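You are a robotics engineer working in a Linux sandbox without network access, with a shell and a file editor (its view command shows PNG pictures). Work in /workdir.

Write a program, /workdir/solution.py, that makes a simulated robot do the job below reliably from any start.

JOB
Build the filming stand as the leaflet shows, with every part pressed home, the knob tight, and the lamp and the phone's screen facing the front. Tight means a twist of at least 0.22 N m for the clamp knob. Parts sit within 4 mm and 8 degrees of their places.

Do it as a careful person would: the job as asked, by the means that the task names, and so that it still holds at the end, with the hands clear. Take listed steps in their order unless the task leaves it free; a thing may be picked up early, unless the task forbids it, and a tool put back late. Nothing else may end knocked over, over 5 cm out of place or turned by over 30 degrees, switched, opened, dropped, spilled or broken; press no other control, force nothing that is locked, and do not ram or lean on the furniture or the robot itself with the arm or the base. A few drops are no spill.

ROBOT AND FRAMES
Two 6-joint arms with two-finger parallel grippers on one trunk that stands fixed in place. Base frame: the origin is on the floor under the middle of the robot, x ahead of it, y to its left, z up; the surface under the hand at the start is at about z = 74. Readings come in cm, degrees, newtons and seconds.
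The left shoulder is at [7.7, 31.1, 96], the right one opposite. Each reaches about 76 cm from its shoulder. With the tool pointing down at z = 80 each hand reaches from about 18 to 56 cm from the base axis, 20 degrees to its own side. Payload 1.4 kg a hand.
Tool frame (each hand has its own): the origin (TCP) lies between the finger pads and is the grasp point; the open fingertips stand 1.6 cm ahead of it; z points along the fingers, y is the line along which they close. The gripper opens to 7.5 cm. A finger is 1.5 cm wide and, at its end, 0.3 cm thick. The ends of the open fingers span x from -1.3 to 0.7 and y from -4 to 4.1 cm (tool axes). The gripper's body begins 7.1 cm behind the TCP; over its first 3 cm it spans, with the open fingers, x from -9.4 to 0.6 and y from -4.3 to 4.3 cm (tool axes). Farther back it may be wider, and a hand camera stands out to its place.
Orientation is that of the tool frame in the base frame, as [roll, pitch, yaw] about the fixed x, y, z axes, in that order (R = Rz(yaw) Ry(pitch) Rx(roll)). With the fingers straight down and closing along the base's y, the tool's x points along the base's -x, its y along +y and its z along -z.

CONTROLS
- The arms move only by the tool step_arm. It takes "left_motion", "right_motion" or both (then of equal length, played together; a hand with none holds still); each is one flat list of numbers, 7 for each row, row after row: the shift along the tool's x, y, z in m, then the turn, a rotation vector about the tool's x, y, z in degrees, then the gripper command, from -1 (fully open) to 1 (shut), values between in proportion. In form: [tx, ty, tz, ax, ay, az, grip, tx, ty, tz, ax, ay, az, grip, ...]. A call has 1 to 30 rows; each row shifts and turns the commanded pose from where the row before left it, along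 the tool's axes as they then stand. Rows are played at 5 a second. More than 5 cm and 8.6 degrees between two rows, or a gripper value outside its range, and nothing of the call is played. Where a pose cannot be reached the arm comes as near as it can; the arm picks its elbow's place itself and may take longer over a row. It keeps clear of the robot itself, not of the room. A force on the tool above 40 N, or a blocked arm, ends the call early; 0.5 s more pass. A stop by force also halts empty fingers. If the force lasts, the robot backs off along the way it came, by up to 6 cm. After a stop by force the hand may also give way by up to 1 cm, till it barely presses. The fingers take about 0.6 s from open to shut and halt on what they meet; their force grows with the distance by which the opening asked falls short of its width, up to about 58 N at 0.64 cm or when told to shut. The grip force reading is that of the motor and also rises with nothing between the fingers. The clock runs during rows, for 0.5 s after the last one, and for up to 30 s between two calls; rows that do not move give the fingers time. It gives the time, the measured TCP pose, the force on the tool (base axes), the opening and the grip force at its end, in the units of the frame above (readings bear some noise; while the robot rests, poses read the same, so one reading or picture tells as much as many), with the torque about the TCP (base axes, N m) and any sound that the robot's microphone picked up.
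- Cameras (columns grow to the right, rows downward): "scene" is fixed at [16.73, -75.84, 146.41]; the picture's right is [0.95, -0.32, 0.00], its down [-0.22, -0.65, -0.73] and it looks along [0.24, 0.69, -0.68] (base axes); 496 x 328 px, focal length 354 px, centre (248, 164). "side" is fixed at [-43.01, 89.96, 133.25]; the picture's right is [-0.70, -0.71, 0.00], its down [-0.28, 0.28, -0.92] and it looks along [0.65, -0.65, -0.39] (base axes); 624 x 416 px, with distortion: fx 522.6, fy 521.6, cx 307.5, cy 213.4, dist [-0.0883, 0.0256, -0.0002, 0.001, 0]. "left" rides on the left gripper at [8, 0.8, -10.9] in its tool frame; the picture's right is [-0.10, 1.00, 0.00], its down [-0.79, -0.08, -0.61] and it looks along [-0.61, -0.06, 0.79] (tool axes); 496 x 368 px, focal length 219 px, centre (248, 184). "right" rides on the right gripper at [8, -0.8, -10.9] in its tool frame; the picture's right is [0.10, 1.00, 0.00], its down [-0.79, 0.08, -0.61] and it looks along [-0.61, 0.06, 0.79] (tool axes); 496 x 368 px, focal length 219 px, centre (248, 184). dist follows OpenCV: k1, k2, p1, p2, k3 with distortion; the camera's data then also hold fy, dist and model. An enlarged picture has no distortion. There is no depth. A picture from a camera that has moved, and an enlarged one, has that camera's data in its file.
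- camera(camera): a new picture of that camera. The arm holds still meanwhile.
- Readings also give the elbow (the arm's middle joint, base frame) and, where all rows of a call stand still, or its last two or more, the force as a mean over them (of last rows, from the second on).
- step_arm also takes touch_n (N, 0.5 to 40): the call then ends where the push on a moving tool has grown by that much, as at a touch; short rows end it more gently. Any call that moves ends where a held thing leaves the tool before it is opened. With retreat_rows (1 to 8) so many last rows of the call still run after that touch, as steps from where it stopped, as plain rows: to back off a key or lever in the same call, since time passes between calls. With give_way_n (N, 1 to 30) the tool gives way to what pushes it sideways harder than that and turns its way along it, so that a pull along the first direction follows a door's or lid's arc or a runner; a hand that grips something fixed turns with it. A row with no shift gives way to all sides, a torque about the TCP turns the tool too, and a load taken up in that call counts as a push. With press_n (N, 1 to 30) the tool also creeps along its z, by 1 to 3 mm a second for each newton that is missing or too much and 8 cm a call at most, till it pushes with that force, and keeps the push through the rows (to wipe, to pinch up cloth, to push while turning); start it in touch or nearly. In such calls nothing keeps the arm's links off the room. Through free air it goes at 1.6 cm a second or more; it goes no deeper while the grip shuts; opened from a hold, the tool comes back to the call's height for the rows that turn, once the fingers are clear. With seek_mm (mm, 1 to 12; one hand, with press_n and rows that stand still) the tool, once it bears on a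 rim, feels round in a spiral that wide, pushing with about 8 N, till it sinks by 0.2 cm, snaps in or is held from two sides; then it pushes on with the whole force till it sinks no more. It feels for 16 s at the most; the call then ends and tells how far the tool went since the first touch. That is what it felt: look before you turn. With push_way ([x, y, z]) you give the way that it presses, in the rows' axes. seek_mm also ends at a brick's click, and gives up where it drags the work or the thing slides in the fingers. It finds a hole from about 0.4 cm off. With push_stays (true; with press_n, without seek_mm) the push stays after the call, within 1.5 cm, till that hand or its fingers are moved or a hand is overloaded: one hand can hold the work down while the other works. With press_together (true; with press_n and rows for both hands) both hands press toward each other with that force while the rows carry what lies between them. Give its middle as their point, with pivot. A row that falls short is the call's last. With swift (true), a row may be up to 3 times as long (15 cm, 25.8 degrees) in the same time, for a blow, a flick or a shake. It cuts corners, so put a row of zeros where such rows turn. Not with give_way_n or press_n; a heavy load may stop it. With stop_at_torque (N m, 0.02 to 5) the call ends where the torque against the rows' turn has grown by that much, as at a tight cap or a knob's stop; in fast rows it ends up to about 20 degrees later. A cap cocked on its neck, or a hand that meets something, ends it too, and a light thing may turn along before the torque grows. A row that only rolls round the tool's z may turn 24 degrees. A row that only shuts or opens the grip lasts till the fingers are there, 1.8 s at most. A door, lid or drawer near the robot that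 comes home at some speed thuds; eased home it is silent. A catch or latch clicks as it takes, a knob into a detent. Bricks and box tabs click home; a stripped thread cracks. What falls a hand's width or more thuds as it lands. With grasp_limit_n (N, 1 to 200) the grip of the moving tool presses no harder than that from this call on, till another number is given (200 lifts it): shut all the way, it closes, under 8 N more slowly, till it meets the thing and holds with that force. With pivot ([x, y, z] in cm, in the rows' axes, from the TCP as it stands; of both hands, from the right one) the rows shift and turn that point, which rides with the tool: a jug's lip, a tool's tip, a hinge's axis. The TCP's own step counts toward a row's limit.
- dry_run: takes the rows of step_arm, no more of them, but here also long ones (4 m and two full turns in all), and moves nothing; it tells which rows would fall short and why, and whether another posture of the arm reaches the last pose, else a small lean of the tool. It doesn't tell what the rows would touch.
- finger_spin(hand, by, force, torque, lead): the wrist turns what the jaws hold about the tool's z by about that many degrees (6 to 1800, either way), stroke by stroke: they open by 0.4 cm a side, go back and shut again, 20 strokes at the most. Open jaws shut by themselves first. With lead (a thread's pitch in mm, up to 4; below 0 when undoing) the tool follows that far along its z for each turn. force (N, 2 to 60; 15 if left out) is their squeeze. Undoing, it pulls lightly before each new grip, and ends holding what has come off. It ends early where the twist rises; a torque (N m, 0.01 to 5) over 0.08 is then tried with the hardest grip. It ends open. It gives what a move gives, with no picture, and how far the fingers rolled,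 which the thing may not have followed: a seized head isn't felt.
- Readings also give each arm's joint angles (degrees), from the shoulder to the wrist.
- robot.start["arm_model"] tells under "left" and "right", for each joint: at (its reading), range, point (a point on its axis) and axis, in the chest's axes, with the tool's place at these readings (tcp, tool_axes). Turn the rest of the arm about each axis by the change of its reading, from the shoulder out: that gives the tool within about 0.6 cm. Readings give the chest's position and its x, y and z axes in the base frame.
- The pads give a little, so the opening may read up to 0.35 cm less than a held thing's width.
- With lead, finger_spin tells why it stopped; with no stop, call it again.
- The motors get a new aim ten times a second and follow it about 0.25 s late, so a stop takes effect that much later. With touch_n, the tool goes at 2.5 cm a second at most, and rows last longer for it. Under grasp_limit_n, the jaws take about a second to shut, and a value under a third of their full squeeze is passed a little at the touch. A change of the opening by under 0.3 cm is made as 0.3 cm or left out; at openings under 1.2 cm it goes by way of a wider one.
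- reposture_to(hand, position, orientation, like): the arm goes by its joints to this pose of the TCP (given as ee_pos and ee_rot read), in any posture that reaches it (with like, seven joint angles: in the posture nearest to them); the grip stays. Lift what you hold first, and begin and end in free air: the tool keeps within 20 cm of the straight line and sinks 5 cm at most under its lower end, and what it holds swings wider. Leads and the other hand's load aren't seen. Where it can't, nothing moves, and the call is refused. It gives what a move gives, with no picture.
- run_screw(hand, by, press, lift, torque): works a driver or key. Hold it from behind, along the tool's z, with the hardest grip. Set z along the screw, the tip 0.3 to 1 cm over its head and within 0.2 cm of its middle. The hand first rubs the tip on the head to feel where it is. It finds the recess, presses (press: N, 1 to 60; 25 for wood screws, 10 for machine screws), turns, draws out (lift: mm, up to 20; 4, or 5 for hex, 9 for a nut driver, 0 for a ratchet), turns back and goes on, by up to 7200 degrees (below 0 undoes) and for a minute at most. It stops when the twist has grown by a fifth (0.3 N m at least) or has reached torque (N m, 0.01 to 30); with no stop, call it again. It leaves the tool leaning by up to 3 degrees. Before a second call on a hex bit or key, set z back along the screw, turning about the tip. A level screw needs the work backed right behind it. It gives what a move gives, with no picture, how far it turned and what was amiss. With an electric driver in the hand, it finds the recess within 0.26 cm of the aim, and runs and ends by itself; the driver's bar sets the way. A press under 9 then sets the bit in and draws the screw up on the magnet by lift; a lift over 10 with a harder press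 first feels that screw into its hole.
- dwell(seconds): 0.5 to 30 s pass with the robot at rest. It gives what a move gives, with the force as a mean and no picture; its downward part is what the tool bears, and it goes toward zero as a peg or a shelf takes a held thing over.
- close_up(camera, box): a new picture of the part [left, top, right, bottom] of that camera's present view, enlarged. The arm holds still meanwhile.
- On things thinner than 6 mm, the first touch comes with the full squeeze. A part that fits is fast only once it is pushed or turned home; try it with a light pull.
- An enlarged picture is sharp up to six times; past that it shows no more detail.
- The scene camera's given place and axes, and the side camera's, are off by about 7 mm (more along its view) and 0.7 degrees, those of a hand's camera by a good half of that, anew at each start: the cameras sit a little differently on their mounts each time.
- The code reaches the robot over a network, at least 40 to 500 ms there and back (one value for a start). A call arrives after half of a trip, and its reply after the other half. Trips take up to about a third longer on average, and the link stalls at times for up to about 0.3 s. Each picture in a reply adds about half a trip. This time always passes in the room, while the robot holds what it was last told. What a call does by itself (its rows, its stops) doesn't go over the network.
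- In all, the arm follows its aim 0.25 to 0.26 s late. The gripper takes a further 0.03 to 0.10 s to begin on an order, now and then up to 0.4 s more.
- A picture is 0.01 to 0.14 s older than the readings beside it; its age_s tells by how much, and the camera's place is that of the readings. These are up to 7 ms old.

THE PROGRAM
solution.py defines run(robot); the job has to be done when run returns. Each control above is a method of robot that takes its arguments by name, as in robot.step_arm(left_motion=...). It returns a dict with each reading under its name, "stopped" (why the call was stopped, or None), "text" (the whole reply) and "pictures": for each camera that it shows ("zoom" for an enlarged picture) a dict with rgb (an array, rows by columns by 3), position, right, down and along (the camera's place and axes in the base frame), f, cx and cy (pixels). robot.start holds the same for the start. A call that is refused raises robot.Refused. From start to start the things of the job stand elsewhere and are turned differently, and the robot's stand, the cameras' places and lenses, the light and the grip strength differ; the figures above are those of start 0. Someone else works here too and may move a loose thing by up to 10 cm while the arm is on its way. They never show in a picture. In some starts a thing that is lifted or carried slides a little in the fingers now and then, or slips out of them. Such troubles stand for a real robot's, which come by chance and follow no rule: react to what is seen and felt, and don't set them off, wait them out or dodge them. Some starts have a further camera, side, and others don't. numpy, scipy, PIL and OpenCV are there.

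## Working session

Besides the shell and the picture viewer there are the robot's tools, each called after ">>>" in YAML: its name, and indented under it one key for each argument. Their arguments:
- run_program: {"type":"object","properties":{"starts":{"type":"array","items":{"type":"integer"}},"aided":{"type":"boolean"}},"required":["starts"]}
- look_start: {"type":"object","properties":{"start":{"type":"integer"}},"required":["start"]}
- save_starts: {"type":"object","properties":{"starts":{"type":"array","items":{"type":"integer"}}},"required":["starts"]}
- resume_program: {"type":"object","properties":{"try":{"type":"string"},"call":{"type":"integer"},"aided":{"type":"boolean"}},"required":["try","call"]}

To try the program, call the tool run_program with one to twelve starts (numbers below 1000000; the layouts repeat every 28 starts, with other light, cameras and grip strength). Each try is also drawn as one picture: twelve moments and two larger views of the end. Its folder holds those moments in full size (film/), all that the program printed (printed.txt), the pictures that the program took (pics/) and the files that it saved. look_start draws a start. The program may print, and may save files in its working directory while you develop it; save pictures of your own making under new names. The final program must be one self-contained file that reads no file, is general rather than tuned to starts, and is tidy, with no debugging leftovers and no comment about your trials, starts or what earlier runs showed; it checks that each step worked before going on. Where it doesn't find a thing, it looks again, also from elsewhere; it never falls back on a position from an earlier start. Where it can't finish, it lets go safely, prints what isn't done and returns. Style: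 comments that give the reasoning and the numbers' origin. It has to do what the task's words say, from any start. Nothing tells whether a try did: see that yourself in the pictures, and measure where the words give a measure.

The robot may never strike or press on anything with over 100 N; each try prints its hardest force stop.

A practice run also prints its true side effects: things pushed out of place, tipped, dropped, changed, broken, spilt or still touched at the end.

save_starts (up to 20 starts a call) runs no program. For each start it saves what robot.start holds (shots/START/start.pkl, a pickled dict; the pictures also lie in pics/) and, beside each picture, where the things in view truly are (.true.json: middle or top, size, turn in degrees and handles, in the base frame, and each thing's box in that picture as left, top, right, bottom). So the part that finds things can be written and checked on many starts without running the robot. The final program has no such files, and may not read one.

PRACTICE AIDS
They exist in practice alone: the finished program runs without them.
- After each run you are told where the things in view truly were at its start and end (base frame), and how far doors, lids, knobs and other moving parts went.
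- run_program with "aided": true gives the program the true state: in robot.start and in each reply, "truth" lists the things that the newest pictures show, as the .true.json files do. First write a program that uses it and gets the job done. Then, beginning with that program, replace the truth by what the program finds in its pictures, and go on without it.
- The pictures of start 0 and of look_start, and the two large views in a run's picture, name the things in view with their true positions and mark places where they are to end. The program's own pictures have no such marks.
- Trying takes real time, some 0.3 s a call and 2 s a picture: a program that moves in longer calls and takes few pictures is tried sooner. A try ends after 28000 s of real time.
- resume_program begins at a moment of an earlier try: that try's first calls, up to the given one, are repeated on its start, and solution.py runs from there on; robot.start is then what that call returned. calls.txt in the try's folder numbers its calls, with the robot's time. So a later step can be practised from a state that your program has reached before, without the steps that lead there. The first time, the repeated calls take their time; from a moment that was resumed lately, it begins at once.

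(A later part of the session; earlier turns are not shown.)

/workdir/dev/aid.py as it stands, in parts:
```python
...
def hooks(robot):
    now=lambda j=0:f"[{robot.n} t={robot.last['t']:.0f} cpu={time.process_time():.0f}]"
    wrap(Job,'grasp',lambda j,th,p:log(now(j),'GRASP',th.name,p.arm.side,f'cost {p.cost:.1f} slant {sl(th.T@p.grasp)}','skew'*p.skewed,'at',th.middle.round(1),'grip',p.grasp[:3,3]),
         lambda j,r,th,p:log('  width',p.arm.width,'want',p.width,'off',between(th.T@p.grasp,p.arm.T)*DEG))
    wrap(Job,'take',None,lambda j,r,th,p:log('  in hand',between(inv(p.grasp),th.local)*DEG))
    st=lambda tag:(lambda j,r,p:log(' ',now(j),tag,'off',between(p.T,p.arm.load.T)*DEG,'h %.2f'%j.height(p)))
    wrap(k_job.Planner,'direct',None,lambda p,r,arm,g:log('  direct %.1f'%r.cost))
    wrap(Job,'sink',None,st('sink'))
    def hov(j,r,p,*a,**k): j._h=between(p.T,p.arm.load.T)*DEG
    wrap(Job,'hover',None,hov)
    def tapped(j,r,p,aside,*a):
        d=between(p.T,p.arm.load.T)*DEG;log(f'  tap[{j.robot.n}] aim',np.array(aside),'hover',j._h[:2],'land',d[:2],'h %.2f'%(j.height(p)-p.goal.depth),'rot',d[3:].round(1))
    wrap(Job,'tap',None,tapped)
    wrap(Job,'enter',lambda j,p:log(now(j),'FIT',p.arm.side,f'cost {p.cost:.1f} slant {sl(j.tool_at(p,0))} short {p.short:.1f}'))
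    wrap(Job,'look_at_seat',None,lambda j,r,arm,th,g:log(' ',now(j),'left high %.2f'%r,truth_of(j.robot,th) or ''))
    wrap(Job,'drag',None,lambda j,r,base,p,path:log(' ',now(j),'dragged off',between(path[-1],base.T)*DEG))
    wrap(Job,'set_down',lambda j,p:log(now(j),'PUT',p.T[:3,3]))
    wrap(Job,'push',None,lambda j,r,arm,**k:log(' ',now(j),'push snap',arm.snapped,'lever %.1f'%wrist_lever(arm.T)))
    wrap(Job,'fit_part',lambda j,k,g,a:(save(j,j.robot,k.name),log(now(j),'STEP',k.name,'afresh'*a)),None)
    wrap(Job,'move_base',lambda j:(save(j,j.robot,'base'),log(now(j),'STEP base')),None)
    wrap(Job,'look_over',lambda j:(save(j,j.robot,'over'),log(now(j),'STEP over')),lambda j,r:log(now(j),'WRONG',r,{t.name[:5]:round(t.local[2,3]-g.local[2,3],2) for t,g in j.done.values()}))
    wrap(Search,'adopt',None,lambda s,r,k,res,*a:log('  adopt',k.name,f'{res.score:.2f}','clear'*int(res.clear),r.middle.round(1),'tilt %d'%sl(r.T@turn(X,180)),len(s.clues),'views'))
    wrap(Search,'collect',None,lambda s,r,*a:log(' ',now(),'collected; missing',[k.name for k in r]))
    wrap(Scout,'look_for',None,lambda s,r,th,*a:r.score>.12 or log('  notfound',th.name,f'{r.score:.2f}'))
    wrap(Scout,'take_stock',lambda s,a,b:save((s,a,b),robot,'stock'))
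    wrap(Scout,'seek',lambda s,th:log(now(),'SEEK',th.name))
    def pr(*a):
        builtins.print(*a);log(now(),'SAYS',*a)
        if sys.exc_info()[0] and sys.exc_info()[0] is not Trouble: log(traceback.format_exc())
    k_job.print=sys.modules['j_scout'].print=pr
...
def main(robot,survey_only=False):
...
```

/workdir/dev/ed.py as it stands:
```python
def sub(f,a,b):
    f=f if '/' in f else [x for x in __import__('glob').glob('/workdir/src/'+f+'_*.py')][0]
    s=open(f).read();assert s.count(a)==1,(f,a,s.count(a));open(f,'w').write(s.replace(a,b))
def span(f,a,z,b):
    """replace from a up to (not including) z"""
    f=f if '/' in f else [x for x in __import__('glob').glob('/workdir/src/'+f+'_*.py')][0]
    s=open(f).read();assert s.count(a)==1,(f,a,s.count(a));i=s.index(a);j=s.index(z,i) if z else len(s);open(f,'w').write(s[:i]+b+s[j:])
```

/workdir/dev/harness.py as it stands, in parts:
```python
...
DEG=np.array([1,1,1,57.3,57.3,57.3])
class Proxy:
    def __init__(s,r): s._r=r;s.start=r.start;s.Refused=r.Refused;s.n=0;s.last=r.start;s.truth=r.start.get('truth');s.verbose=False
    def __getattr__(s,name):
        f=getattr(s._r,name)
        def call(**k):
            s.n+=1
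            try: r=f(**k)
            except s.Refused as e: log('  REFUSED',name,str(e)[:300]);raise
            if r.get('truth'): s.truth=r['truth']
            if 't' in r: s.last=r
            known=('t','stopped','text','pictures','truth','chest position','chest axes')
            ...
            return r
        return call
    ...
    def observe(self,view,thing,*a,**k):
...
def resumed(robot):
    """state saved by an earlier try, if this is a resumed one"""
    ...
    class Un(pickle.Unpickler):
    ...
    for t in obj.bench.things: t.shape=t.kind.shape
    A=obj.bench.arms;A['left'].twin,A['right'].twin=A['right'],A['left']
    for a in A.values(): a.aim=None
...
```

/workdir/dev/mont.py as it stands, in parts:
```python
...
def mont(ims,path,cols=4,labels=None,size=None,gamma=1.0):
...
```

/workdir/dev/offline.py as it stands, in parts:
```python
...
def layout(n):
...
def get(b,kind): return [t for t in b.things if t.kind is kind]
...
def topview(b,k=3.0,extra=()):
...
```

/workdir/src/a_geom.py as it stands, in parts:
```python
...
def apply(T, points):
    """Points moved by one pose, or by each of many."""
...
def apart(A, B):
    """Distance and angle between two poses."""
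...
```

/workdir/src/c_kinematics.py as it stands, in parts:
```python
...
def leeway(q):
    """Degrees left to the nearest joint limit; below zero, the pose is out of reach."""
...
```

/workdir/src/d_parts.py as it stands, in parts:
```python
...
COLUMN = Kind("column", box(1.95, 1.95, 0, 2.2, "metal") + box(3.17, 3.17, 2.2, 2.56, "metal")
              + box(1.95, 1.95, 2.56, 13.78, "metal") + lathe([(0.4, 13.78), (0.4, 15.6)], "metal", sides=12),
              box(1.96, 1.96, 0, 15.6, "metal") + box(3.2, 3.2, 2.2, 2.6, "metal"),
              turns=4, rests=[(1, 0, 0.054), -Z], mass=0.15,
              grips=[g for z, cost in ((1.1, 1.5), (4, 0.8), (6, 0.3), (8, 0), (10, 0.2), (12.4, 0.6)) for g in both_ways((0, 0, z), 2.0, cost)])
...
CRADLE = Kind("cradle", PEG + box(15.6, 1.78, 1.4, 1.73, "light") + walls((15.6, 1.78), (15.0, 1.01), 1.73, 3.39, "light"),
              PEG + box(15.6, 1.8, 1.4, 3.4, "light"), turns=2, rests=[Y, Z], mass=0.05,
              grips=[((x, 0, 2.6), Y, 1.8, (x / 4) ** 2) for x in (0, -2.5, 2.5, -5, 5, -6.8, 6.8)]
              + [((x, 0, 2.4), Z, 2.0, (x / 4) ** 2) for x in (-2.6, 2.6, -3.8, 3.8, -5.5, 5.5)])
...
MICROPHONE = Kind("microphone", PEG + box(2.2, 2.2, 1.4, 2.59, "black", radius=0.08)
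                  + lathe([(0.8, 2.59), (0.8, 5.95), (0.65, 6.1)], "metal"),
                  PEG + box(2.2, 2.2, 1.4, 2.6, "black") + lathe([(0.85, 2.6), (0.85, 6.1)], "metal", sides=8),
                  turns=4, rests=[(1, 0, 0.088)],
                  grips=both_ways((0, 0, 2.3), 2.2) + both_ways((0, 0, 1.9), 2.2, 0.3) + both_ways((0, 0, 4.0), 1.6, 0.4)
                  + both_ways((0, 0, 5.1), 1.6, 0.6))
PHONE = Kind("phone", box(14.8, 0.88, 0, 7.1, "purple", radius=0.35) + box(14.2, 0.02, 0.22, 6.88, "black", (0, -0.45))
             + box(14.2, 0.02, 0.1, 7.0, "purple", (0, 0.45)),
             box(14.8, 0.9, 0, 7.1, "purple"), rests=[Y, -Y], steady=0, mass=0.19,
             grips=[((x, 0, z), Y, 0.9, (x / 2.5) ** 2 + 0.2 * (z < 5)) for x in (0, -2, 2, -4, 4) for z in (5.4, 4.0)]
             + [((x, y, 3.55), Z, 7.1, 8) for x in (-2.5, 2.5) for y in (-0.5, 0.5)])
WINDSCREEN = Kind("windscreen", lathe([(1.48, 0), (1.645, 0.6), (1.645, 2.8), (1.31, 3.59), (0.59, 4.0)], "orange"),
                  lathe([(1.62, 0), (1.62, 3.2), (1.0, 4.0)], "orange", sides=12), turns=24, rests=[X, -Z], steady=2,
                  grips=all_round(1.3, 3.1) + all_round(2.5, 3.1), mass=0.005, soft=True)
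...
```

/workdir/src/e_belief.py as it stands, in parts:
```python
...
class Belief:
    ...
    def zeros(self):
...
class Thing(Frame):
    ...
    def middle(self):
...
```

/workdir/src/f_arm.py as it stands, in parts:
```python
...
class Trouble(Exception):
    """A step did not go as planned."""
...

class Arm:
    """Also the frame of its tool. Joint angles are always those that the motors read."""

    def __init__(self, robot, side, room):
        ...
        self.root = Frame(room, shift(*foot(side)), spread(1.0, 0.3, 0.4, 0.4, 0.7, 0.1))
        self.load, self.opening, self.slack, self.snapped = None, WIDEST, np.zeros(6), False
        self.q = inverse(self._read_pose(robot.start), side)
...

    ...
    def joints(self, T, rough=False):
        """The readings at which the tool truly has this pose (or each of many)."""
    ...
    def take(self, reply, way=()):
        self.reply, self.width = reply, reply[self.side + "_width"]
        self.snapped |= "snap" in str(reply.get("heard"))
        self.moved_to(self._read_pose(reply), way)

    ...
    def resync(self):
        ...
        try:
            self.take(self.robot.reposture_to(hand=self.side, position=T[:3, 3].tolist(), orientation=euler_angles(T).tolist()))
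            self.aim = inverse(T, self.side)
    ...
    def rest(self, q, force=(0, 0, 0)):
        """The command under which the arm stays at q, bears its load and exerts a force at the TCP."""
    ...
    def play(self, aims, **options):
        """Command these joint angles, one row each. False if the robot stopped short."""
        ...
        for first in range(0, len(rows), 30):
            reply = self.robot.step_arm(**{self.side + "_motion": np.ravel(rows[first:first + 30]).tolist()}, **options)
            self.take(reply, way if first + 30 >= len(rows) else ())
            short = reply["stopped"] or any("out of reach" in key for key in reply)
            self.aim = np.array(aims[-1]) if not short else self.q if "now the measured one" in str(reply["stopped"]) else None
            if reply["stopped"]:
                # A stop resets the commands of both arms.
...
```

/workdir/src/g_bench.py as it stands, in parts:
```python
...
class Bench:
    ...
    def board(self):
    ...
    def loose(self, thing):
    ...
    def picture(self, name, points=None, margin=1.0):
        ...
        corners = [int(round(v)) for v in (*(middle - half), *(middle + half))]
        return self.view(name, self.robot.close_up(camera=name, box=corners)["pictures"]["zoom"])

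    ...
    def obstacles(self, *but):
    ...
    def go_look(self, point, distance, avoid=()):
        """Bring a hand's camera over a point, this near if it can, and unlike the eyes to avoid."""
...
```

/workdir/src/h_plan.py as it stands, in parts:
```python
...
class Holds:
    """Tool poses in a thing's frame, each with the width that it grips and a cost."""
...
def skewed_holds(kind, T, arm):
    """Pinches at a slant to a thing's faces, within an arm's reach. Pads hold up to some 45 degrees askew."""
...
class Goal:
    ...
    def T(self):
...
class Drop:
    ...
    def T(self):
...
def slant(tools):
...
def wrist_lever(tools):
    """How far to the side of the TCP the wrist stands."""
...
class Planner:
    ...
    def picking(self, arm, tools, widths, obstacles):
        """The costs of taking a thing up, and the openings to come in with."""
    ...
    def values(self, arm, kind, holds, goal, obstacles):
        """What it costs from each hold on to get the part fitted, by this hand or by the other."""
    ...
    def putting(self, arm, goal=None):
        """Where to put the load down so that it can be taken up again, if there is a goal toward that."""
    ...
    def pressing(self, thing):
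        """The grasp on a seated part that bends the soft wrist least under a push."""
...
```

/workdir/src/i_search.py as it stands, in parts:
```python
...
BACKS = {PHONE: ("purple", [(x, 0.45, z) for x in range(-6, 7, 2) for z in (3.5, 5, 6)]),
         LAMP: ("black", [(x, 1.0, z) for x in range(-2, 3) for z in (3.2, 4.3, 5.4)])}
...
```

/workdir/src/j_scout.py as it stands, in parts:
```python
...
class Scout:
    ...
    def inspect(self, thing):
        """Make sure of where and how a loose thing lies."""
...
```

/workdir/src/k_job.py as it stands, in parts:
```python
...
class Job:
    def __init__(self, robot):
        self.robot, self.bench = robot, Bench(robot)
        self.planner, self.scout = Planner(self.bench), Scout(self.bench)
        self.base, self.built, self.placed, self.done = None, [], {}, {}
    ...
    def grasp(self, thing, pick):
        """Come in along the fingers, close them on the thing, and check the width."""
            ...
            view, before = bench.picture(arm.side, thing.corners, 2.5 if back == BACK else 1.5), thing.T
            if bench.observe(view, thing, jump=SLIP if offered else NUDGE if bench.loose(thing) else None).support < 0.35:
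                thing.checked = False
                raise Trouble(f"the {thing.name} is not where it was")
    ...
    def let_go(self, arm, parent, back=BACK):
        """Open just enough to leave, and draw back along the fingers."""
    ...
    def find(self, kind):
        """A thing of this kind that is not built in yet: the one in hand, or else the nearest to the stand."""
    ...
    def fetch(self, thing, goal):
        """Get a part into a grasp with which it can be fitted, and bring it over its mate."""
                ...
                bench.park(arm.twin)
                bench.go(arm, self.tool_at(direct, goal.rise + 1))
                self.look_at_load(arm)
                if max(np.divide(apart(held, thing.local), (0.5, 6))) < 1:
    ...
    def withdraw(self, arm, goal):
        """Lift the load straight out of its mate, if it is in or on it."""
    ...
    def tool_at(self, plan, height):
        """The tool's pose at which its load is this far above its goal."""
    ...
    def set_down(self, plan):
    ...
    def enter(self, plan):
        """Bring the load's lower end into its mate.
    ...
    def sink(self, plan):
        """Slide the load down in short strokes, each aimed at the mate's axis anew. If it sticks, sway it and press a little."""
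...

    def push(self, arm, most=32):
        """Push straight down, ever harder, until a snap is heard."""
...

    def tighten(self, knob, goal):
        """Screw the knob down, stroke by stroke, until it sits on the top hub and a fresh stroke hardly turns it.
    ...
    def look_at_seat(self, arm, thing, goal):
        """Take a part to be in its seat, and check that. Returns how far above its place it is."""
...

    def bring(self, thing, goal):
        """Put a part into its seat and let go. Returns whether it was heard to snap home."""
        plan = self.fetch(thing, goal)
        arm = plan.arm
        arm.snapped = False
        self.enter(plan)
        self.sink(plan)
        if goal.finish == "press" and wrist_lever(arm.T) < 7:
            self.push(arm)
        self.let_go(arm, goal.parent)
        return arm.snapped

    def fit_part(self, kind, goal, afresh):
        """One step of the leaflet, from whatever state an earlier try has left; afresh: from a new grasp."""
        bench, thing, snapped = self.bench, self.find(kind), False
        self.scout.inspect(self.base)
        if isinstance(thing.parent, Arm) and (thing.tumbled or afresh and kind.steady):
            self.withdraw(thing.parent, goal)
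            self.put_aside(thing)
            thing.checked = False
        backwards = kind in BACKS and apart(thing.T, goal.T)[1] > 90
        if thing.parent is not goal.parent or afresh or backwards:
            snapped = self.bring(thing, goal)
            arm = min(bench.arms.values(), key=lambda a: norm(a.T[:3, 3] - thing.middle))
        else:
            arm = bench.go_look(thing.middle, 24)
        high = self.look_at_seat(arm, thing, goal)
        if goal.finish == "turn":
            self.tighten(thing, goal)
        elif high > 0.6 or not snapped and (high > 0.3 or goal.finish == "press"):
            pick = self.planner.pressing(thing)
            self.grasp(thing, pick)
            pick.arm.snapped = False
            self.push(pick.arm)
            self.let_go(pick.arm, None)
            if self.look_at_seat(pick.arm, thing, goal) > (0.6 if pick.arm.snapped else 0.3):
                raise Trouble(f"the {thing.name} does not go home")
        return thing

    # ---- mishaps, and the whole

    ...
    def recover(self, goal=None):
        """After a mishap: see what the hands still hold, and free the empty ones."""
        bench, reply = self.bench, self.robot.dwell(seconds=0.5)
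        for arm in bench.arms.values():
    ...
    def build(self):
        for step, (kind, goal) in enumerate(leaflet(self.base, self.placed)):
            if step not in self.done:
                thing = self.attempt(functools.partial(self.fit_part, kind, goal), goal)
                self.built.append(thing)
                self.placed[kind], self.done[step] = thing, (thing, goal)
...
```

View /workdir/v/a.png

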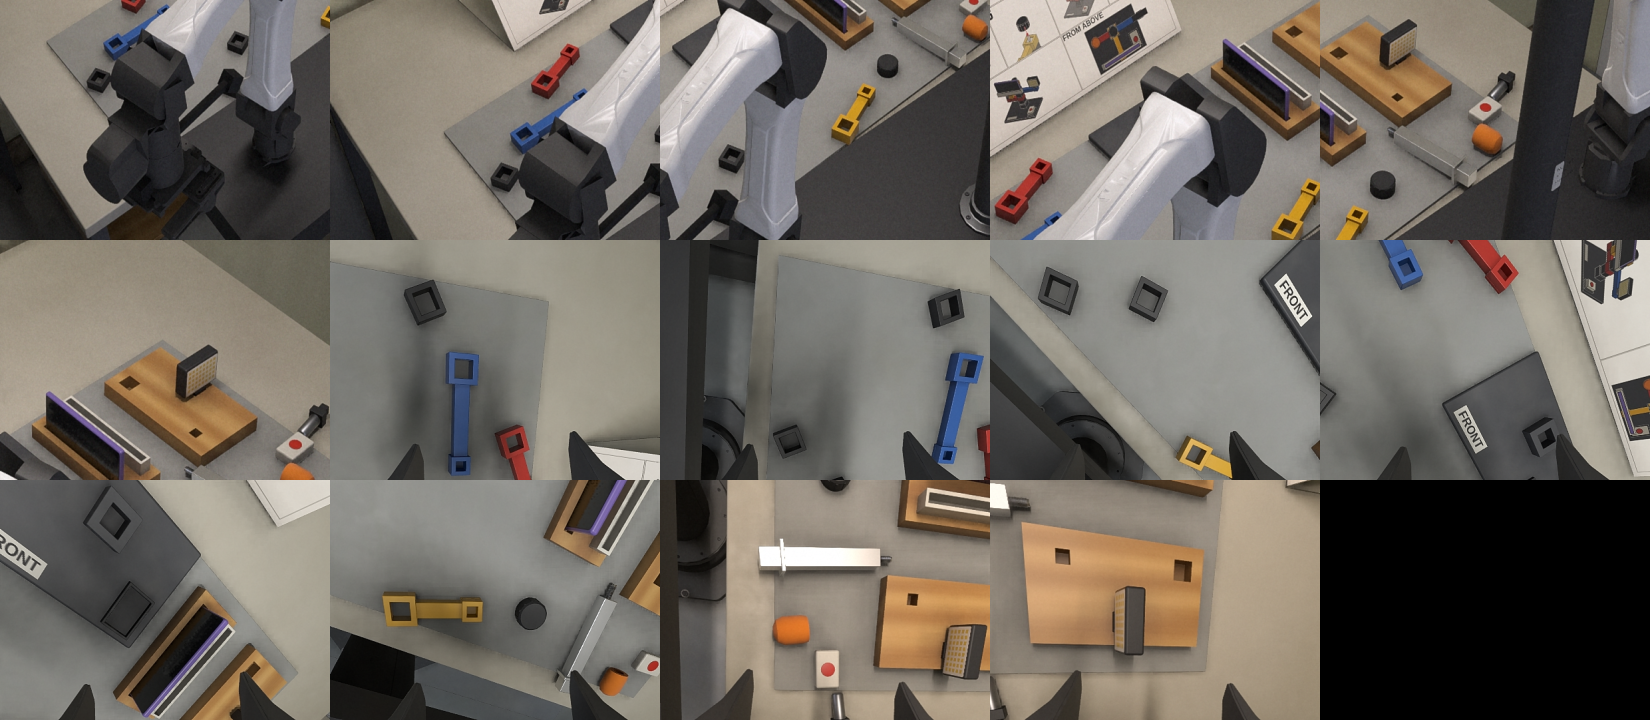

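```bash
cd /workdir && cat dev/m.py; ./py dev/m.py 044_start77 3 400 o067 o068 o071
```

```text
# m.py run-folder out cols size files...
import sys,glob
from dbg import *
d=sorted(glob.glob('/workdir/runs/*'+sys.argv[1]))[-1]
ims=[]
for f in sys.argv[4:]:
    p=glob.glob(f'{d}/{f}*.jpg')+glob.glob(f'{d}/pics/{f}*.png')+glob.glob(f'{d}/film/{f}*.png')
    ims.append(cv2.imread(sorted(p)[0])[...,::-1].copy())
w=int(sys.argv[3]);mont(ims,'v/a.png',int(sys.argv[2]),size=(w,w*3//4))
```

View /workdir/v/a.png

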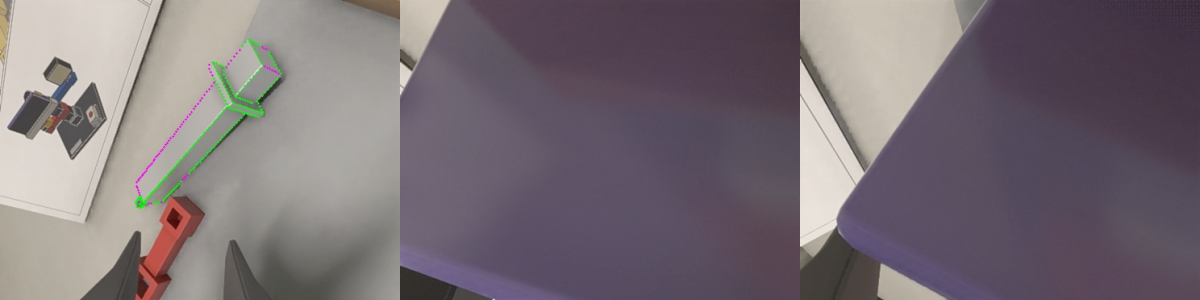

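```bash
cd /workdir && ./py - <<'E'
from ed import *
sub('f',"""            self.aim = np.array(aims[-1]) if not short else self.q if "now the measured one" in str(reply["stopped"]) else None
""","""            self.aim = None if short else np.array(aims[-1])
""")
sub('f',"""        self.snapped |= "snap" in str(reply.get("heard"))
""","")
sub('f',"self.load, self.opening, self.slack, self.snapped = None, WIDEST, np.zeros(6), False","self.load, self.opening, self.slack = None, WIDEST, np.zeros(6)")
sub('f','''class Arm:
''','''class Link:
    """The robot, with an ear for catches: they snap as they take, and pop as they let go."""

    def __init__(self, robot):
        self.robot, self.start, self.Refused, self.open_catches = robot, robot.start, robot.Refused, 0

    def call(self, control, **arguments):
        reply = getattr(self.robot, control)(**arguments)
        heard = str(reply.get("heard"))
        self.open_catches += heard.count("pop") - heard.count("snap")
        return reply


class Arm:
''')
sub('f',"self.robot.reposture_to(hand",'self.robot.call("reposture_to", hand')
sub('f',"self.robot.step_arm(**",'self.robot.call("step_arm", **')
sub('g',"self.robot.close_up(camera",'self.robot.call("close_up", camera')
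sub('k',"self.robot.dwell(seconds",'self.robot.call("dwell", seconds')
sub('k',"""        self.robot, self.bench = robot, Bench(robot)
""","""        self.robot = Link(robot)
        self.bench = Bench(self.robot)
""")
span('k','    def push(self','    def tighten','''    def push(self, arm):
        """Push straight down, ever harder, up to 32 N: catches take 25 at most. A snap is followed through by 4 N more."""
        force, catches = 2, self.robot.open_catches
        while force < 32 and self.robot.open_catches >= catches:
            force += 6
            if not arm.play([arm.rest(arm.q, -(force - step) * Z) for step in (3, 0, 0)]):
                break
        if self.robot.open_catches < catches:
            arm.play([arm.rest(arm.q, -(force + 4) * Z)] * 3)
        arm.play([arm.rest(arm.q, -share * force * Z) for share in (0.7, 0.4, 0.15)])
        arm.play([arm.rest(arm.q)])

''')
span('k','    def bring(self','    # ---- mishaps','''    def bring(self, thing, goal):
        """Put a part into its seat and let go. Returns the arm that did it."""
        plan = self.fetch(thing, goal)
        self.enter(plan)
        self.sink(plan)
        if goal.finish == "press" and wrist_lever(plan.arm.T) < 7:
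            self.push(plan.arm)
        self.let_go(plan.arm, goal.parent)
        return plan.arm

    def press_home(self, thing, goal, high):
        """Press a seated part, each time from a new grasp, until it sits low and its catch has been heard."""
        for presses in range(4):
            latched = self.robot.open_catches <= 0
            # After three pushes, a catch that stays silent has taken unheard.
            if high < (0.6 if latched and goal.finish == "press" else 0.3) and (latched or presses == 3):
                return
            if presses < 3:
                pick = self.planner.pressing(thing)
                self.grasp(thing, pick)
                self.push(pick.arm)
                self.let_go(pick.arm, None)
                high = self.look_at_seat(pick.arm, thing, goal)
        raise Trouble(f"the {thing.name} does not go home")

    def fit_part(self, kind, goal, afresh):
        """One step of the leaflet, from whatever state an earlier try has left; afresh: from a new grasp."""
        thing = self.find(kind)
        self.scout.inspect(self.base)
        if isinstance(thing.parent, Arm) and (thing.tumbled or afresh):
            self.withdraw(thing.parent, goal)
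            spot = self.planner.putting(thing.parent)
            if spot:
                self.set_down(spot)
                thing.checked = False
        backwards = kind in BACKS and apart(thing.T, goal.T)[1] > 90
        if thing.parent is not goal.parent or afresh or backwards:
            arm = self.bring(thing, goal)
        else:
            arm = self.bench.go_look(thing.middle, 24)
        high = self.look_at_seat(arm, thing, goal)
        if goal.finish == "turn":
            self.tighten(thing, goal)
        else:
            self.press_home(thing, goal, high)
        return thing

''')
sub('k',"""            if step not in self.done:
""","""            if step not in self.done:
                self.robot.open_catches = int(goal.finish == "press")
""")
sub('k',"""                bench.go(arm, self.tool_at(direct, goal.rise + 1))
""","""                spare = leeway(arm.joints(self.tool_at(direct, goal.rise + 1))) > 2
                bench.go(arm, self.tool_at(direct, goal.rise + spare))
""")
sub('k',"""            if bench.observe(view, thing, jump=SLIP if offered else NUDGE if bench.loose(thing) else None).support < 0.35:
""","""            result = bench.observe(view, thing, jump=SLIP if offered else NUDGE if bench.loose(thing) else None)
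            # If it is hidden from here, the last look has to do.
            if result.support < 0.35 and result.count > 35:
""")
# dev hooks
sub('dev/aid.py',"'push snap',arm.snapped,","'push snap',j.robot.open_catches<=0,")
sub('dev/harness.py',"class Proxy:","Link.n=property(lambda s:s.robot.n);Link.truth=property(lambda s:s.robot.truth);Link.last=property(lambda s:s.robot.last)\nclass Proxy:")
sub('dev/harness.py',"    A=obj.bench.arms;","    if not isinstance(obj.robot,Link):\n        obj.robot=obj.bench.robot=Link(robot)\n        for a in obj.bench.arms.values(): a.robot=obj.robot\n    A=obj.bench.arms;")
E
cat > solution.py <<'E'
import sys; sys.path[:0]=['/workdir/dev','/workdir/src']
import aid
def run(robot): aid.main(robot)
E
grep -n snapped src/*.py dev/aid.py; cat dev/offline.py; sed -n 1,38p src/c_kinematics.py; grep -n "^HAND\b" -B22 -A32 src/d_parts.py | cut -d- -f2- | cut -c1-170
```

```text
from dbg import *
from i_search import *
from gt import fulltruth
NAMES={'stand base':BASE,'spacer sleeve':SLEEVE,'short stand arm':SHORT_ARM,'long stand arm':LONG_ARM,'medium stand arm':MEDIUM_ARM,'shutter remote':REMOTE,'square column':COLUMN,'clamp knob':KNOB,'microphone':MICROPHONE,'foam windscreen':WINDSCREEN,'video lamp':LAMP,'phone cradle':CRADLE,'phone':PHONE,'phone block':PHONE_BLOCK,'parts block':PARTS_BLOCK,'work board':WORK_BOARD}
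def candidates(t):
    k=NAMES[t['name']];c=pose(p=t['centre']);m=pose(p=-k.shape.middle)
    extra={'medium stand arm':-90,'short stand arm':180}.get(t['name'],0)
    if t['tilt']<1: return [c@turn(Z,t['yaw']+extra)@m]
    if t['tilt']<20: return [c@turn(Z,t['yaw'])@turn(a,t['tilt'])@turn(Z,extra)@m for a in (X,-X,Y,-Y)]
    return [c@turn(Z,t['yaw']+j*90)@turn(Y,t['tilt'])@turn(Z,r)@m for j in range(4) for r in ((90,270) if k in(LAMP,CRADLE) else (0,))]
class Fake:
    class Refused(Exception): pass
    def __init__(s,n): s.start=pickle.load(open(f'/workdir/shots/{n}/start.pkl','rb'))
def scene(n):
    b=Bench(Fake(n))
    for t in fulltruth(n):
        k=NAMES[t['name']];th=b.add(k,candidates(t)[0],spread(.1,.1,.05,.5,.5,1));th.t=t
    return b
def layout(n):
    b=Bench(Fake(n))
    for name,T in pickle.load(open('/workdir/dev/layouts.pkl','rb'))[n]: b.add(NAMES[name],T,spread(.1,.1,.05,.5,.5,1))
    return b
def get(b,kind): return [t for t in b.things if t.kind is kind]
COL={'black':(20,20,20),'dark':(70,70,70),'white':(255,255,255),'red':(220,30,30),'blue':(30,80,220),'yellow':(240,200,0),'metal':(170,200,210),'light':(235,235,200),'purple':(130,40,190),'orange':(255,120,0),'wood':(190,140,80),'mat':(150,150,150),'led':(255,255,150),'hole':(0,0,0)}
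def topview(b,k=3.0,extra=()):
    im=np.full((int(72*k),int(130*k),3),205,np.uint8)
    px=lambda p:np.c_[(65-p[:,1])*k,(80-p[:,0])*k].round().astype(np.int32)
    S=[(apply(t.T,s.corners),COL[s.colour]) for t in b.things for s in t.kind.shape.solids]+[(s.corners,(90,90,110)) for s in TRUNK.solids]
    for c,col in sorted(S,key=lambda e:e[0][:,2].max()): cv2.fillConvexPoly(im,cv2.convexHull(px(c)),col)
    for shape,T in extra:
        for s in shape.solids: cv2.polylines(im,[cv2.convexHull(px(apply(T,s.corners)))],True,(0,160,0))
    for y in(30,-30): cv2.circle(im,tuple(map(int,px(np.array([[6,y]]))[0])),int(42*k),(180,180,220))
    return im
from b_vision import *

# --------------------------------------------------------------------------------------
# The arms' geometry, from robot.start["arm_model"]. Both arms are alike once joints 1, 5
# and 6 of the left one are counted the other way round, and joint 5 from its middle.
# --------------------------------------------------------------------------------------
SIDES = {"left": 1, "right": -1}
FOOT, SHOULDER, UPPER_ARM, FOREARM, WRIST, TOOL = (6, 30, 96), 2.0, 26.4, (-6.0, 24.5), 7.4, (4.4, 16.62)
LINKS = [shift(SHOULDER), shift(z=UPPER_ARM), shift(FOREARM[0], 0, FOREARM[1]), shift(z=WRIST), np.eye(4),
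         shift(TOOL[0], 0, TOOL[1])]
AXES = (2, 1, 1, 1, 0, 2)
# Joint 1 and joint 3 are held to less than their range: clear of the trunk and of the stretched elbow.
LOW, HIGH = np.array([-110, -60, 28, -88, -88, -118.0]), np.array([110, 110, 170, 88, 88, 118.0])


def foot(side):
    return np.array(FOOT, float) * (1, SIDES[side], 1)


def chain(q, side):
    """Frames of the six links and of the tool, for one row of joint angles or many."""
    q = np.radians(q)
    T, frames = pose(p=foot(side)), []
    for j, (axis, link) in enumerate(zip(AXES, LINKS)):
        a, b = (axis + 1) % 3, (axis + 2) % 3
        joint = np.tile(np.eye(4), q.shape[:-1] + (1, 1))
        joint[..., a, a] = joint[..., b, b] = np.cos(q[..., j])
        joint[..., b, a] = np.sin(q[..., j])
        joint[..., a, b] = -joint[..., b, a]
        frames.append(T @ joint)
        T = frames[-1] @ link
    return np.stack(frames + [T], -3)


def forward(q, side):
    return chain(q, side)[..., 6, :, :]


PALM = (box(10.2, 8.8, -9.5, -7.1, "black", (-4.4, 0)) + lathe([(3.2, -19), (3.2, -9.5)], "black", (-4.4, 0), 8)
        + box(9.6, 2.4, -13.0, -11.6, "black", (3.3, 0)) + box(3.6, 4.6, -14.2, -10.4, "black", (9.3, 0)))


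@functools.lru_cache(None)
def hand_outline(opening, camera):
    """What the hand hides; its own camera is left out when that camera is the one that looks."""
    roots = box(9.3, opening + 4.9, -7.1, -5.6, "black", (-3.85, 0))
    return Shape(finger(1, opening, 1.42, 0.09) + finger(-1, opening, 1.42, 0.09) + roots + PALM[:4 if camera else 2], None)


def hand_probes():
    """Small balls (x, y, z, radius, side) that cover the shut hand; side says which way a ball goes on opening."""
    tip, wedge = finger(1, 0, 1.5, 0.04)
    root = box(9.3, 2.2, -7.1, -5.6, "black", (-3.85, 1.3))
    rows = [np.c_[points * (1, side, 1), np.full(len(points), radius), np.full(len(points), side)]
            for solids, spacing, radius in (([tip], 0.7, 0.0), ([wedge] + root, 1.6, 0.3))
            for points in [surface(solids, spacing)[0]] for side in (1, -1)]
    palm = surface([Solid(s.corners - 0.3 * np.sign(s.corners - s.corners.mean(0)), "black") for s in PALM], 1.6)[0]
    return np.vstack(rows + [np.c_[palm, np.full(len(palm), 0.6), np.zeros(len(palm))]])


150:HAND = hand_probes()


def hand_points(opening):
    """The middles of these balls at one opening, or at each of many."""
    return HAND[:, :3] + np.multiply.outer(np.asarray(opening) / 2, np.outer(HAND[:, 4], Y))


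# Larger balls (link, centre, radius) for the whole arm; link 6 is the tool.
ARM_BALLS = ([(1, (0, 0, z), 5.0) for z in (2, 9, 16, 24)] + [(2, (-5.5, 0, z), 4.8) for z in (3, 10, 17, 24)]
             + [(3, (0, 0, 6), 4.8), (3, (-4, 0, 7), 4.0)]
             + [(6, centre, radius) for centre, radius in (((-4.4, 0, -15), 4.0), ((-6, 0, -7), 6.0), ((-2, 0, -7), 6.0),
                                                           ((-1, 0, -1.5), 4.2), ((3, 0, -12.3), 2.0), ((9.3, 0, -12.3), 2.8))])
BALL_RADII = np.array([radius for _, _, radius in ARM_BALLS])
LINK_BALLS = sum(link < 6 for link, _, _ in ARM_BALLS)
FINGER_BALL = LINK_BALLS + 3


def arm_balls(frames):
    return np.stack([frames[..., link, :3, :3] @ np.array(centre, float) + frames[..., link, :3, 3]
                     for link, centre, _ in ARM_BALLS], -2)


# The beam, the shoulders and the pole, with the margin that the robot keeps from them (found with dry_run).
TRUNK = Shape(box(32.8, 87, 79.3, 85.9, "black") + box(12, 12, 85, 170, "black")
              + [lathe([(6.2, 85), (6.2, 100)], "black", foot(side)[:2], 12)[0] for side in SIDES], None)
```

```bash
cd /workdir && cat > dev/x4.py <<'E'
from offline import *
import sys
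for n in map(int,sys.argv[1:]):
    b=layout(n);p=Planner(b);o=[]
    for t in b.things:
        if t.kind.grips and t.kind is not BASE:
            k=p.pick(t)
            if k is None or k.skewed or k.cost>7:
                onb=apply(inv(b.board.T),t.middle)[:2].round(0)
                o.append(f"{t.name}@{t.middle[:2].round(0)}b{onb} "+('NONE' if k is None else f"{k.arm.side[0]}{k.cost:.0f}{'skew'*k.skewed} sl{slant(t.T@k.grasp):.0f}"))
    if o: print(n,'; '.join(o),flush=True)
E
(./py dev/x4.py $(seq 0 13) > /tmp/o1 2>&1 & ./py dev/x4.py $(seq 14 27) > /tmp/o2 2>&1; wait; cat /tmp/o1 /tmp/o2 | sed 's/  */ /g;s/\[ /[/g;s/\. / /g;s/\.\]/]/g')
cat > /tmp/a.py <<'E'
from offline import *
mont([topview(layout(n),4.0) for n in (8,9,17,21,22)],'v/a.png',3,size=(520,288))
E
./py /tmp/a.py
```

```text
0 column@[58 -4]b[9 17] l7skew sl29
3 long arm@[68 16]b[-13 17] l11skew sl48; microphone@[63 -5]b[8 13] r8skew sl40
4 microphone@[65 -19]b[26 12] NONE; lamp@[66 -40]b[46 13] r7skew sl45
5 cradle@[58 -43]b[44 12] r6skew sl25
6 lamp@[60 -35]b[42 9] r6skew sl7
7 cradle@[20 -9]b[12 -16] r7skew sl21
8 short arm@[62 29]b[-24 16] l7skew sl10; microphone@[63 -3]b[8 19] r8skew sl31
9 short arm@[64 9]b[-8 13] l9skew sl16; microphone@[64 -1]b[2 13] r8skew sl40; cradle@[69 -18]b[19 18] NONE
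10 column@[65 -15]b[16 19] r9skew sl18; microphone@[28 -11]b[12 -18] l6skew sl16; cradle@[55 -42]b[43 9] r7skew sl31
14 column@[63 -12]b[9 18] r10skew sl28; microphone@[56 -4]b[1 11] r7skew sl20
15 column@[66 -24]b[25 20] r10skew sl19
17 microphone@[67 -30]b[37 18] r12skew sl39; windscreen@[72 -7]b[14 22] NONE
21 short arm@[66 9]b[-5 16] l9skew sl48; column@[68 1]b[4 17] NONE
22 microphone@[58 -51]b[40 12] NONE
23 column@[64 -5]b[11 18] r9skew sl29
25 microphone@[65 -19]b[16 20] r8skew sl35
27 short arm@[66 -4]b[-7 20] l11skew sl47; column@[62 -18]b[7 17] r7skew sl36
```

View /workdir/v/a.png

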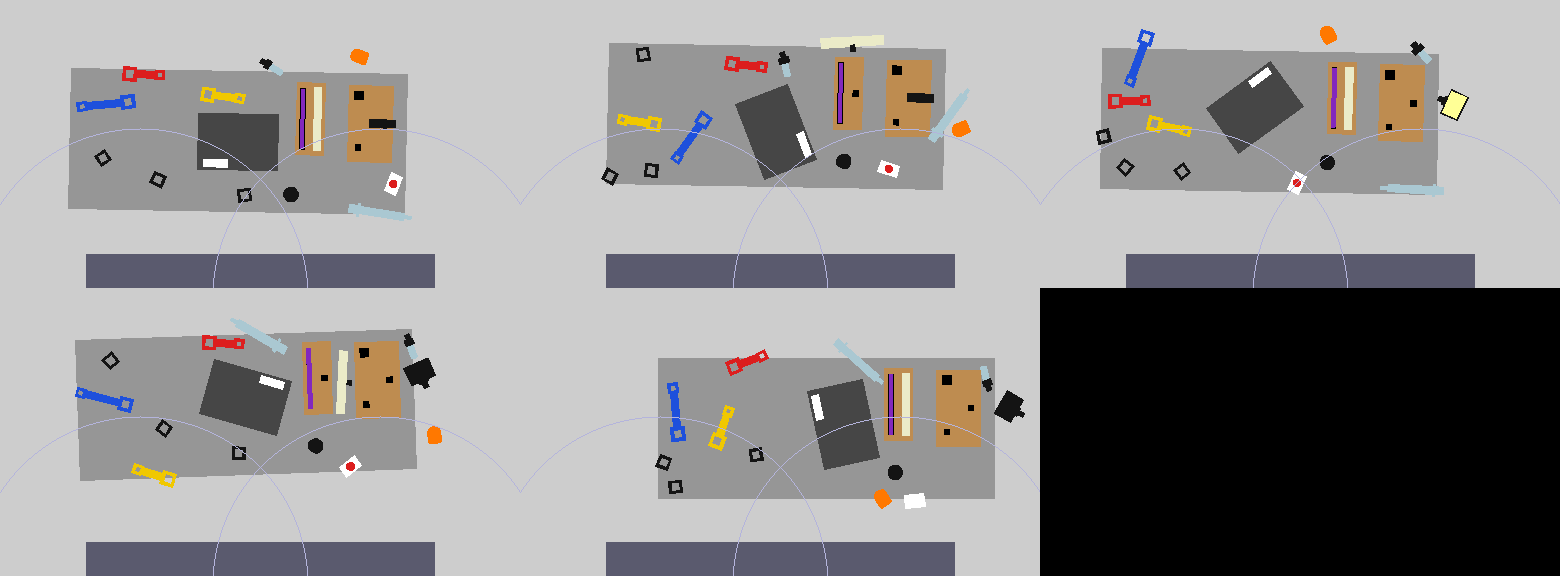

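```bash
cd /workdir && sed -n 1,112p src/d_parts.py | grep -v "^$\|^#" | cut -c1-190; cat > dev/x5.py <<'E'
from offline import *
import h_plan
for n,kind in ((4,MICROPHONE),(9,CRADLE),(17,WINDSCREEN),(21,COLUMN),(22,MICROPHONE)):
    b=layout(n);p=Planner(b);t=get(b,kind)[0]
    if kind is WINDSCREEN: b.things=[u for u in b.things if u.kind not in(PHONE,CRADLE,MICROPHONE)]
    for arm in p.arms:
        H=[skewed_holds(kind,t.T,arm) for _ in range(8)];H=Holds(*(np.concatenate([getattr(h,a) for h in H]) for a in('poses','widths','costs')))
        if not len(H): continue
        o=[]
        for name,obs in (('none',[]),('board',[(b.board.kind.body,b.board.T)]),('nophone',b.obstacles(t,*get(b,PHONE))),('all',b.obstacles(t))):
            e=p.picking(arm,t.T@H.poses,H.widths,obs)[0]+H.costs;o.append(f"{name} {np.isfinite(e).sum()} {e.min():.1f} sl{slant(t.T@H.poses[e.argmin()]):.0f}")
        print(n,kind.name,arm.side,len(H),*o,sep=' | ',flush=True)
E
./py dev/x5.py
```

```text
from c_kinematics import *
TABLE, BOARD = 74.0, 74.6  # heights of the table top and of the work board on it
PAD = 0.7                  # the middle of a grip lies this far ahead of the TCP, 0.8 cm from the fingertips
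class Kind:
    """A sort of thing: its look, a plainer body for clearance, and how it can rest and be held.
    turns: its symmetry about z. rests: the directions of its own that can point down, of which
    the first few (steady) are safe to put it down on. grips: (middle, closing axis, width, cost).
    """
    def __init__(self, name, solids, body=None, turns=1, rests=(-Z,), steady=1, grips=(), mass=0.03, soft=False):
        self.name, self.turns, self.grips, self.mass, self.soft = name, turns, grips, mass, soft
        size = np.ptp(np.vstack([s.corners for s in solids]), axis=0).max()
        self.shape, self.body = Shape(solids, 0.12 if size < 30 else 0.5), Shape(body or solids, None)
        self.symmetries = np.array([turn(Z, 360 * k / turns) for k in range(turns)])
        self.rests = [swing(unit(np.array(down, float)), -Z) for down in rests]
        self.rests = [shift(*-apply(R, self.shape.middle)[:2], -apply(R, self.shape.corners)[:, 2].min()) @ R
                      for R in self.rests]
        self.steady = self.rests[:steady]
    def probes(self):
        return surface(self.body.solids, max(0.6, self.body.reach / 9))[0]
    def skin(self):
        return surface(self.body.solids, 0.4)[0]
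def both_ways(middle, width, cost=0.0):
    return [(middle, X, width, cost), (middle, Y, width, cost)]
def all_round(height, width):
    return [((0, 0, height), turn(Z, angle)[:3, 0], width, 0.0) for angle in range(0, 180, 15)]
def stand_arm(name, length, colour):
    bar = box(length - 2.89, 1.76, 0, 1.57, colour, ((length + 0.51) / 2, 0))
    return Kind(name, walls((3.39, 3.39), (2.11, 2.11), 0, 2, colour) + bar
                + walls((2.38, 2.38), (1.29, 1.29), 0, 1.99, colour, (length, 0)),
                box(3.4, 3.4, 0, 2, colour) + bar + box(2.4, 2.4, 0, 2, colour, (length, 0)),
                rests=[-Z, Z, (0.5 / length, 1, 0), (0.5 / length, -1, 0)], steady=4,
                grips=[((0, 0, 1.25), Y, 3.4, 0), ((3.9, 0, 1.15), Y, 1.76, 1.5), ((3.9, 0, 0.8), Z, 1.57, 3),
                       ((length, 0, 1.25), Y, 2.4, 4)])
def holed(wide, deep, holes):
    """A wooden block with the mouths of its holes (x, y, width, depth) drawn on top."""
    return box(wide, deep, 0, 2.2, "wood") + [box(w, d, 2.2, 2.21, "hole", (x, y))[0] for x, y, w, d in holes]
PEG = box(1.19, 1.19, 0, 1.4, "black", radius=0.05)
SOCKET, FRAME = (0, 2.5), (6.8, -3.4)
BASE = Kind("base", box(20, 14, 0, 1.2, "dark", radius=0.2) + walls((3.78, 3.78), (2.1, 2.1), 1.2, 3.4, "dark", SOCKET)
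            + walls((3.8, 5.6), (3.2, 5.0), 1.2, 1.79, "dark", FRAME) + box(6.05, 1.82, 1.2, 1.22, "white", (-5.49, -5.4)),
            box(20, 14, 0, 1.2, "dark") + box(3.8, 3.8, 1.2, 3.4, "dark", SOCKET) + box(3.8, 5.6, 1.2, 1.8, "dark", FRAME),
            grips=both_ways((*SOCKET, 2.4), 3.8), mass=1.4)
REMOTE = Kind("shutter remote", box(3.0, 4.8, 0, 1.56, "white", radius=0.28) + lathe([(0.91, 1.56), (0.91, 1.6)], "red"),
              box(3.0, 4.8, 0, 1.6, "white"), turns=2, rests=[-Z, X, Z], steady=2,
              grips=[((0, 0, 1.55), X, 3.0, 0), ((0, 0, 1.55), Y, 4.8, 0.5), ((0, 0, 1.1), X, 3.0, 0.5)])
COLUMN = Kind("column", box(1.95, 1.95, 0, 2.2, "metal") + box(3.17, 3.17, 2.2, 2.56, "metal")
              + box(1.95, 1.95, 2.56, 13.78, "metal") + lathe([(0.4, 13.78), (0.4, 15.6)], "metal", sides=12),
              box(1.96, 1.96, 0, 15.6, "metal") + box(3.2, 3.2, 2.2, 2.6, "metal"),
              turns=4, rests=[(1, 0, 0.054), -Z], mass=0.15,
              grips=[g for z, cost in ((1.1, 1.5), (4, 0.8), (6, 0.3), (8, 0), (10, 0.2), (12.4, 0.6)) for g in both_ways((0, 0, z), 2.0, cost)])
SLEEVE = Kind("sleeve", walls((3.17, 3.17), (2.11, 2.11), 0, 1.8, "black"), box(3.2, 3.2, 0, 1.8, "black"),
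              turns=4, rests=[-Z, X], grips=both_ways((0, 0, 1.2), 3.2))
SHORT_ARM, LONG_ARM = stand_arm("short arm", 7.5, "red"), stand_arm("long arm", 11.5, "blue")
MEDIUM_ARM = stand_arm("medium arm", 8.0, "yellow")
KNOB = Kind("clamp knob", lathe([(1.81, 0), (1.81, 1.79), (1.61, 1.99)], "black")
            + lathe([(0.45, -0.01), (0.45, 0)], "hole", sides=12),
            lathe([(1.87, 0), (1.87, 2.0)], "black", sides=12), turns=24, rests=[-Z, X, Z], steady=2, grips=all_round(1.2, 3.6))
CRADLE = Kind("cradle", PEG + box(15.6, 1.78, 1.4, 1.73, "light") + walls((15.6, 1.78), (15.0, 1.01), 1.73, 3.39, "light"),
              PEG + box(15.6, 1.8, 1.4, 3.4, "light"), turns=2, rests=[Y, Z], mass=0.05,
              grips=[((x, 0, 2.6), Y, 1.8, (x / 4) ** 2) for x in (0, -2.5, 2.5, -5, 5, -6.8, 6.8)]
              + [((x, 0, 2.4), Z, 2.0, (x / 4) ** 2) for x in (-2.6, 2.6, -3.8, 3.8, -5.5, 5.5)])
LAMP = Kind("lamp", PEG + box(2.18, 2.18, 1.4, 2.0, "black", radius=0.08) + box(6.4, 1.94, 2.0, 6.6, "black", radius=0.3)
            + box(5.8, 0.04, 2.28, 6.29, "led", (0, -0.99)),
            PEG + box(2.2, 2.2, 1.4, 2.0, "black") + box(6.4, 2.0, 2.0, 6.6, "black"),
            rests=[(0, 1, 0.02), (0, -1, 0.02), X, -X, Z], steady=2, mass=0.08,
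            grips=[((0, 0, 4.6), Y, 2.0, 0), ((0, 0, 5.5), Y, 2.0, 0.2), ((0, 0, 4.3), X, 6.4, 0.6), ((0, 0, 5.2), X, 6.4, 0.7),
                   ((0, 0, 3.2), X, 6.4, 0.7), ((2.2, 0, 4.3), Z, 4.6, 1.2), ((-2.2, 0, 4.3), Z, 4.6, 1.2), ((0, 0, 1.7), X, 2.2, 1.5)])
MICROPHONE = Kind("microphone", PEG + box(2.2, 2.2, 1.4, 2.59, "black", radius=0.08)
                  + lathe([(0.8, 2.59), (0.8, 5.95), (0.65, 6.1)], "metal"),
                  PEG + box(2.2, 2.2, 1.4, 2.6, "black") + lathe([(0.85, 2.6), (0.85, 6.1)], "metal", sides=8),
                  turns=4, rests=[(1, 0, 0.088)],
                  grips=both_ways((0, 0, 2.3), 2.2) + both_ways((0, 0, 1.9), 2.2, 0.3) + both_ways((0, 0, 4.0), 1.6, 0.4)
                  + both_ways((0, 0, 5.1), 1.6, 0.6))
PHONE = Kind("phone", box(14.8, 0.88, 0, 7.1, "purple", radius=0.35) + box(14.2, 0.02, 0.22, 6.88, "black", (0, -0.45))
             + box(14.2, 0.02, 0.1, 7.0, "purple", (0, 0.45)),
             box(14.8, 0.9, 0, 7.1, "purple"), rests=[Y, -Y], steady=0, mass=0.19,
             grips=[((x, 0, z), Y, 0.9, (x / 2.5) ** 2 + 0.2 * (z < 5)) for x in (0, -2, 2, -4, 4) for z in (5.4, 4.0)]
             + [((x, y, 3.55), Z, 7.1, 8) for x in (-2.5, 2.5) for y in (-0.5, 0.5)])
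WINDSCREEN = Kind("windscreen", lathe([(1.48, 0), (1.645, 0.6), (1.645, 2.8), (1.31, 3.59), (0.59, 4.0)], "orange"),
                  lathe([(1.62, 0), (1.62, 3.2), (1.0, 4.0)], "orange", sides=12), turns=24, rests=[X, -Z], steady=2,
                  grips=all_round(1.3, 3.1) + all_round(2.5, 3.1), mass=0.005, soft=True)
PHONE_BLOCK = Kind("phone block", holed(7, 18, [(-2, 0, 1.06, 15.2), (1.8, 0, 1.36, 1.36)]), box(7, 18, 0, 2.2, "wood"))
PHONE_IN_BLOCK = Kind("phone in its block", PHONE_BLOCK.shape.solids + box(0.88, 14.8, 2.2, 7.55, "phone", (-2, 0), 0.35))
PARTS_BLOCK = Kind("parts block", holed(11, 19, [(-3, 7, 2.16, 2.16), (3, 0, 1.36, 1.36), (-3, -6, 1.36, 1.36)]),
                   box(11, 19, 0, 2.2, "wood"))
LEAFLET = Kind("leaflet", box(42, 0.1, 0, 29.7, "white"), box(44, 2, -1, 30.7, "white"), rests=[(0, 0.5, -0.866)])
WORK_BOARD = Kind("work board", box(84, 35, 0, 0.6, "mat"), turns=2)
4 | microphone | left | 467 | none 0 inf sl74 | board 0 inf sl74 | nophone 0 inf sl74 | all 0 inf sl74
4 | microphone | right | 23830 | none 1699 5.7 sl35 | board 406 5.9 sl35 | nophone 0 inf sl47 | all 0 inf sl47
9 | cradle | left | 61 | none 0 inf sl80 | board 0 inf sl80 | nophone 0 inf sl80 | all 0 inf sl80
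9 | cradle | right | 20808 | none 0 inf sl91 | board 0 inf sl91 | nophone 0 inf sl91 | all 0 inf sl91
17 | windscreen | left | 1327 | none 0 inf sl76 | board 0 inf sl76 | nophone 0 inf sl76 | all 0 inf sl76
17 | windscreen | right | 20306 | none 13 8.1 sl50 | board 5 9.1 sl50 | nophone 0 inf sl90 | all 0 inf sl90
21 | column | left | 16474 | none 450 10.1 sl67 | board 20 11.6 sl67 | nophone 4 12.6 sl56 | all 2 12.6 sl56
21 | column | right | 6853 | none 561 7.8 sl39 | board 69 8.0 sl39 | nophone 54 8.0 sl39 | all 18 8.4 sl40
22 | microphone | right | 20994 | none 3184 5.2 sl20 | board 961 5.4 sl20 | nophone 4 9.0 sl20 | all 4 9.0 sl20
```

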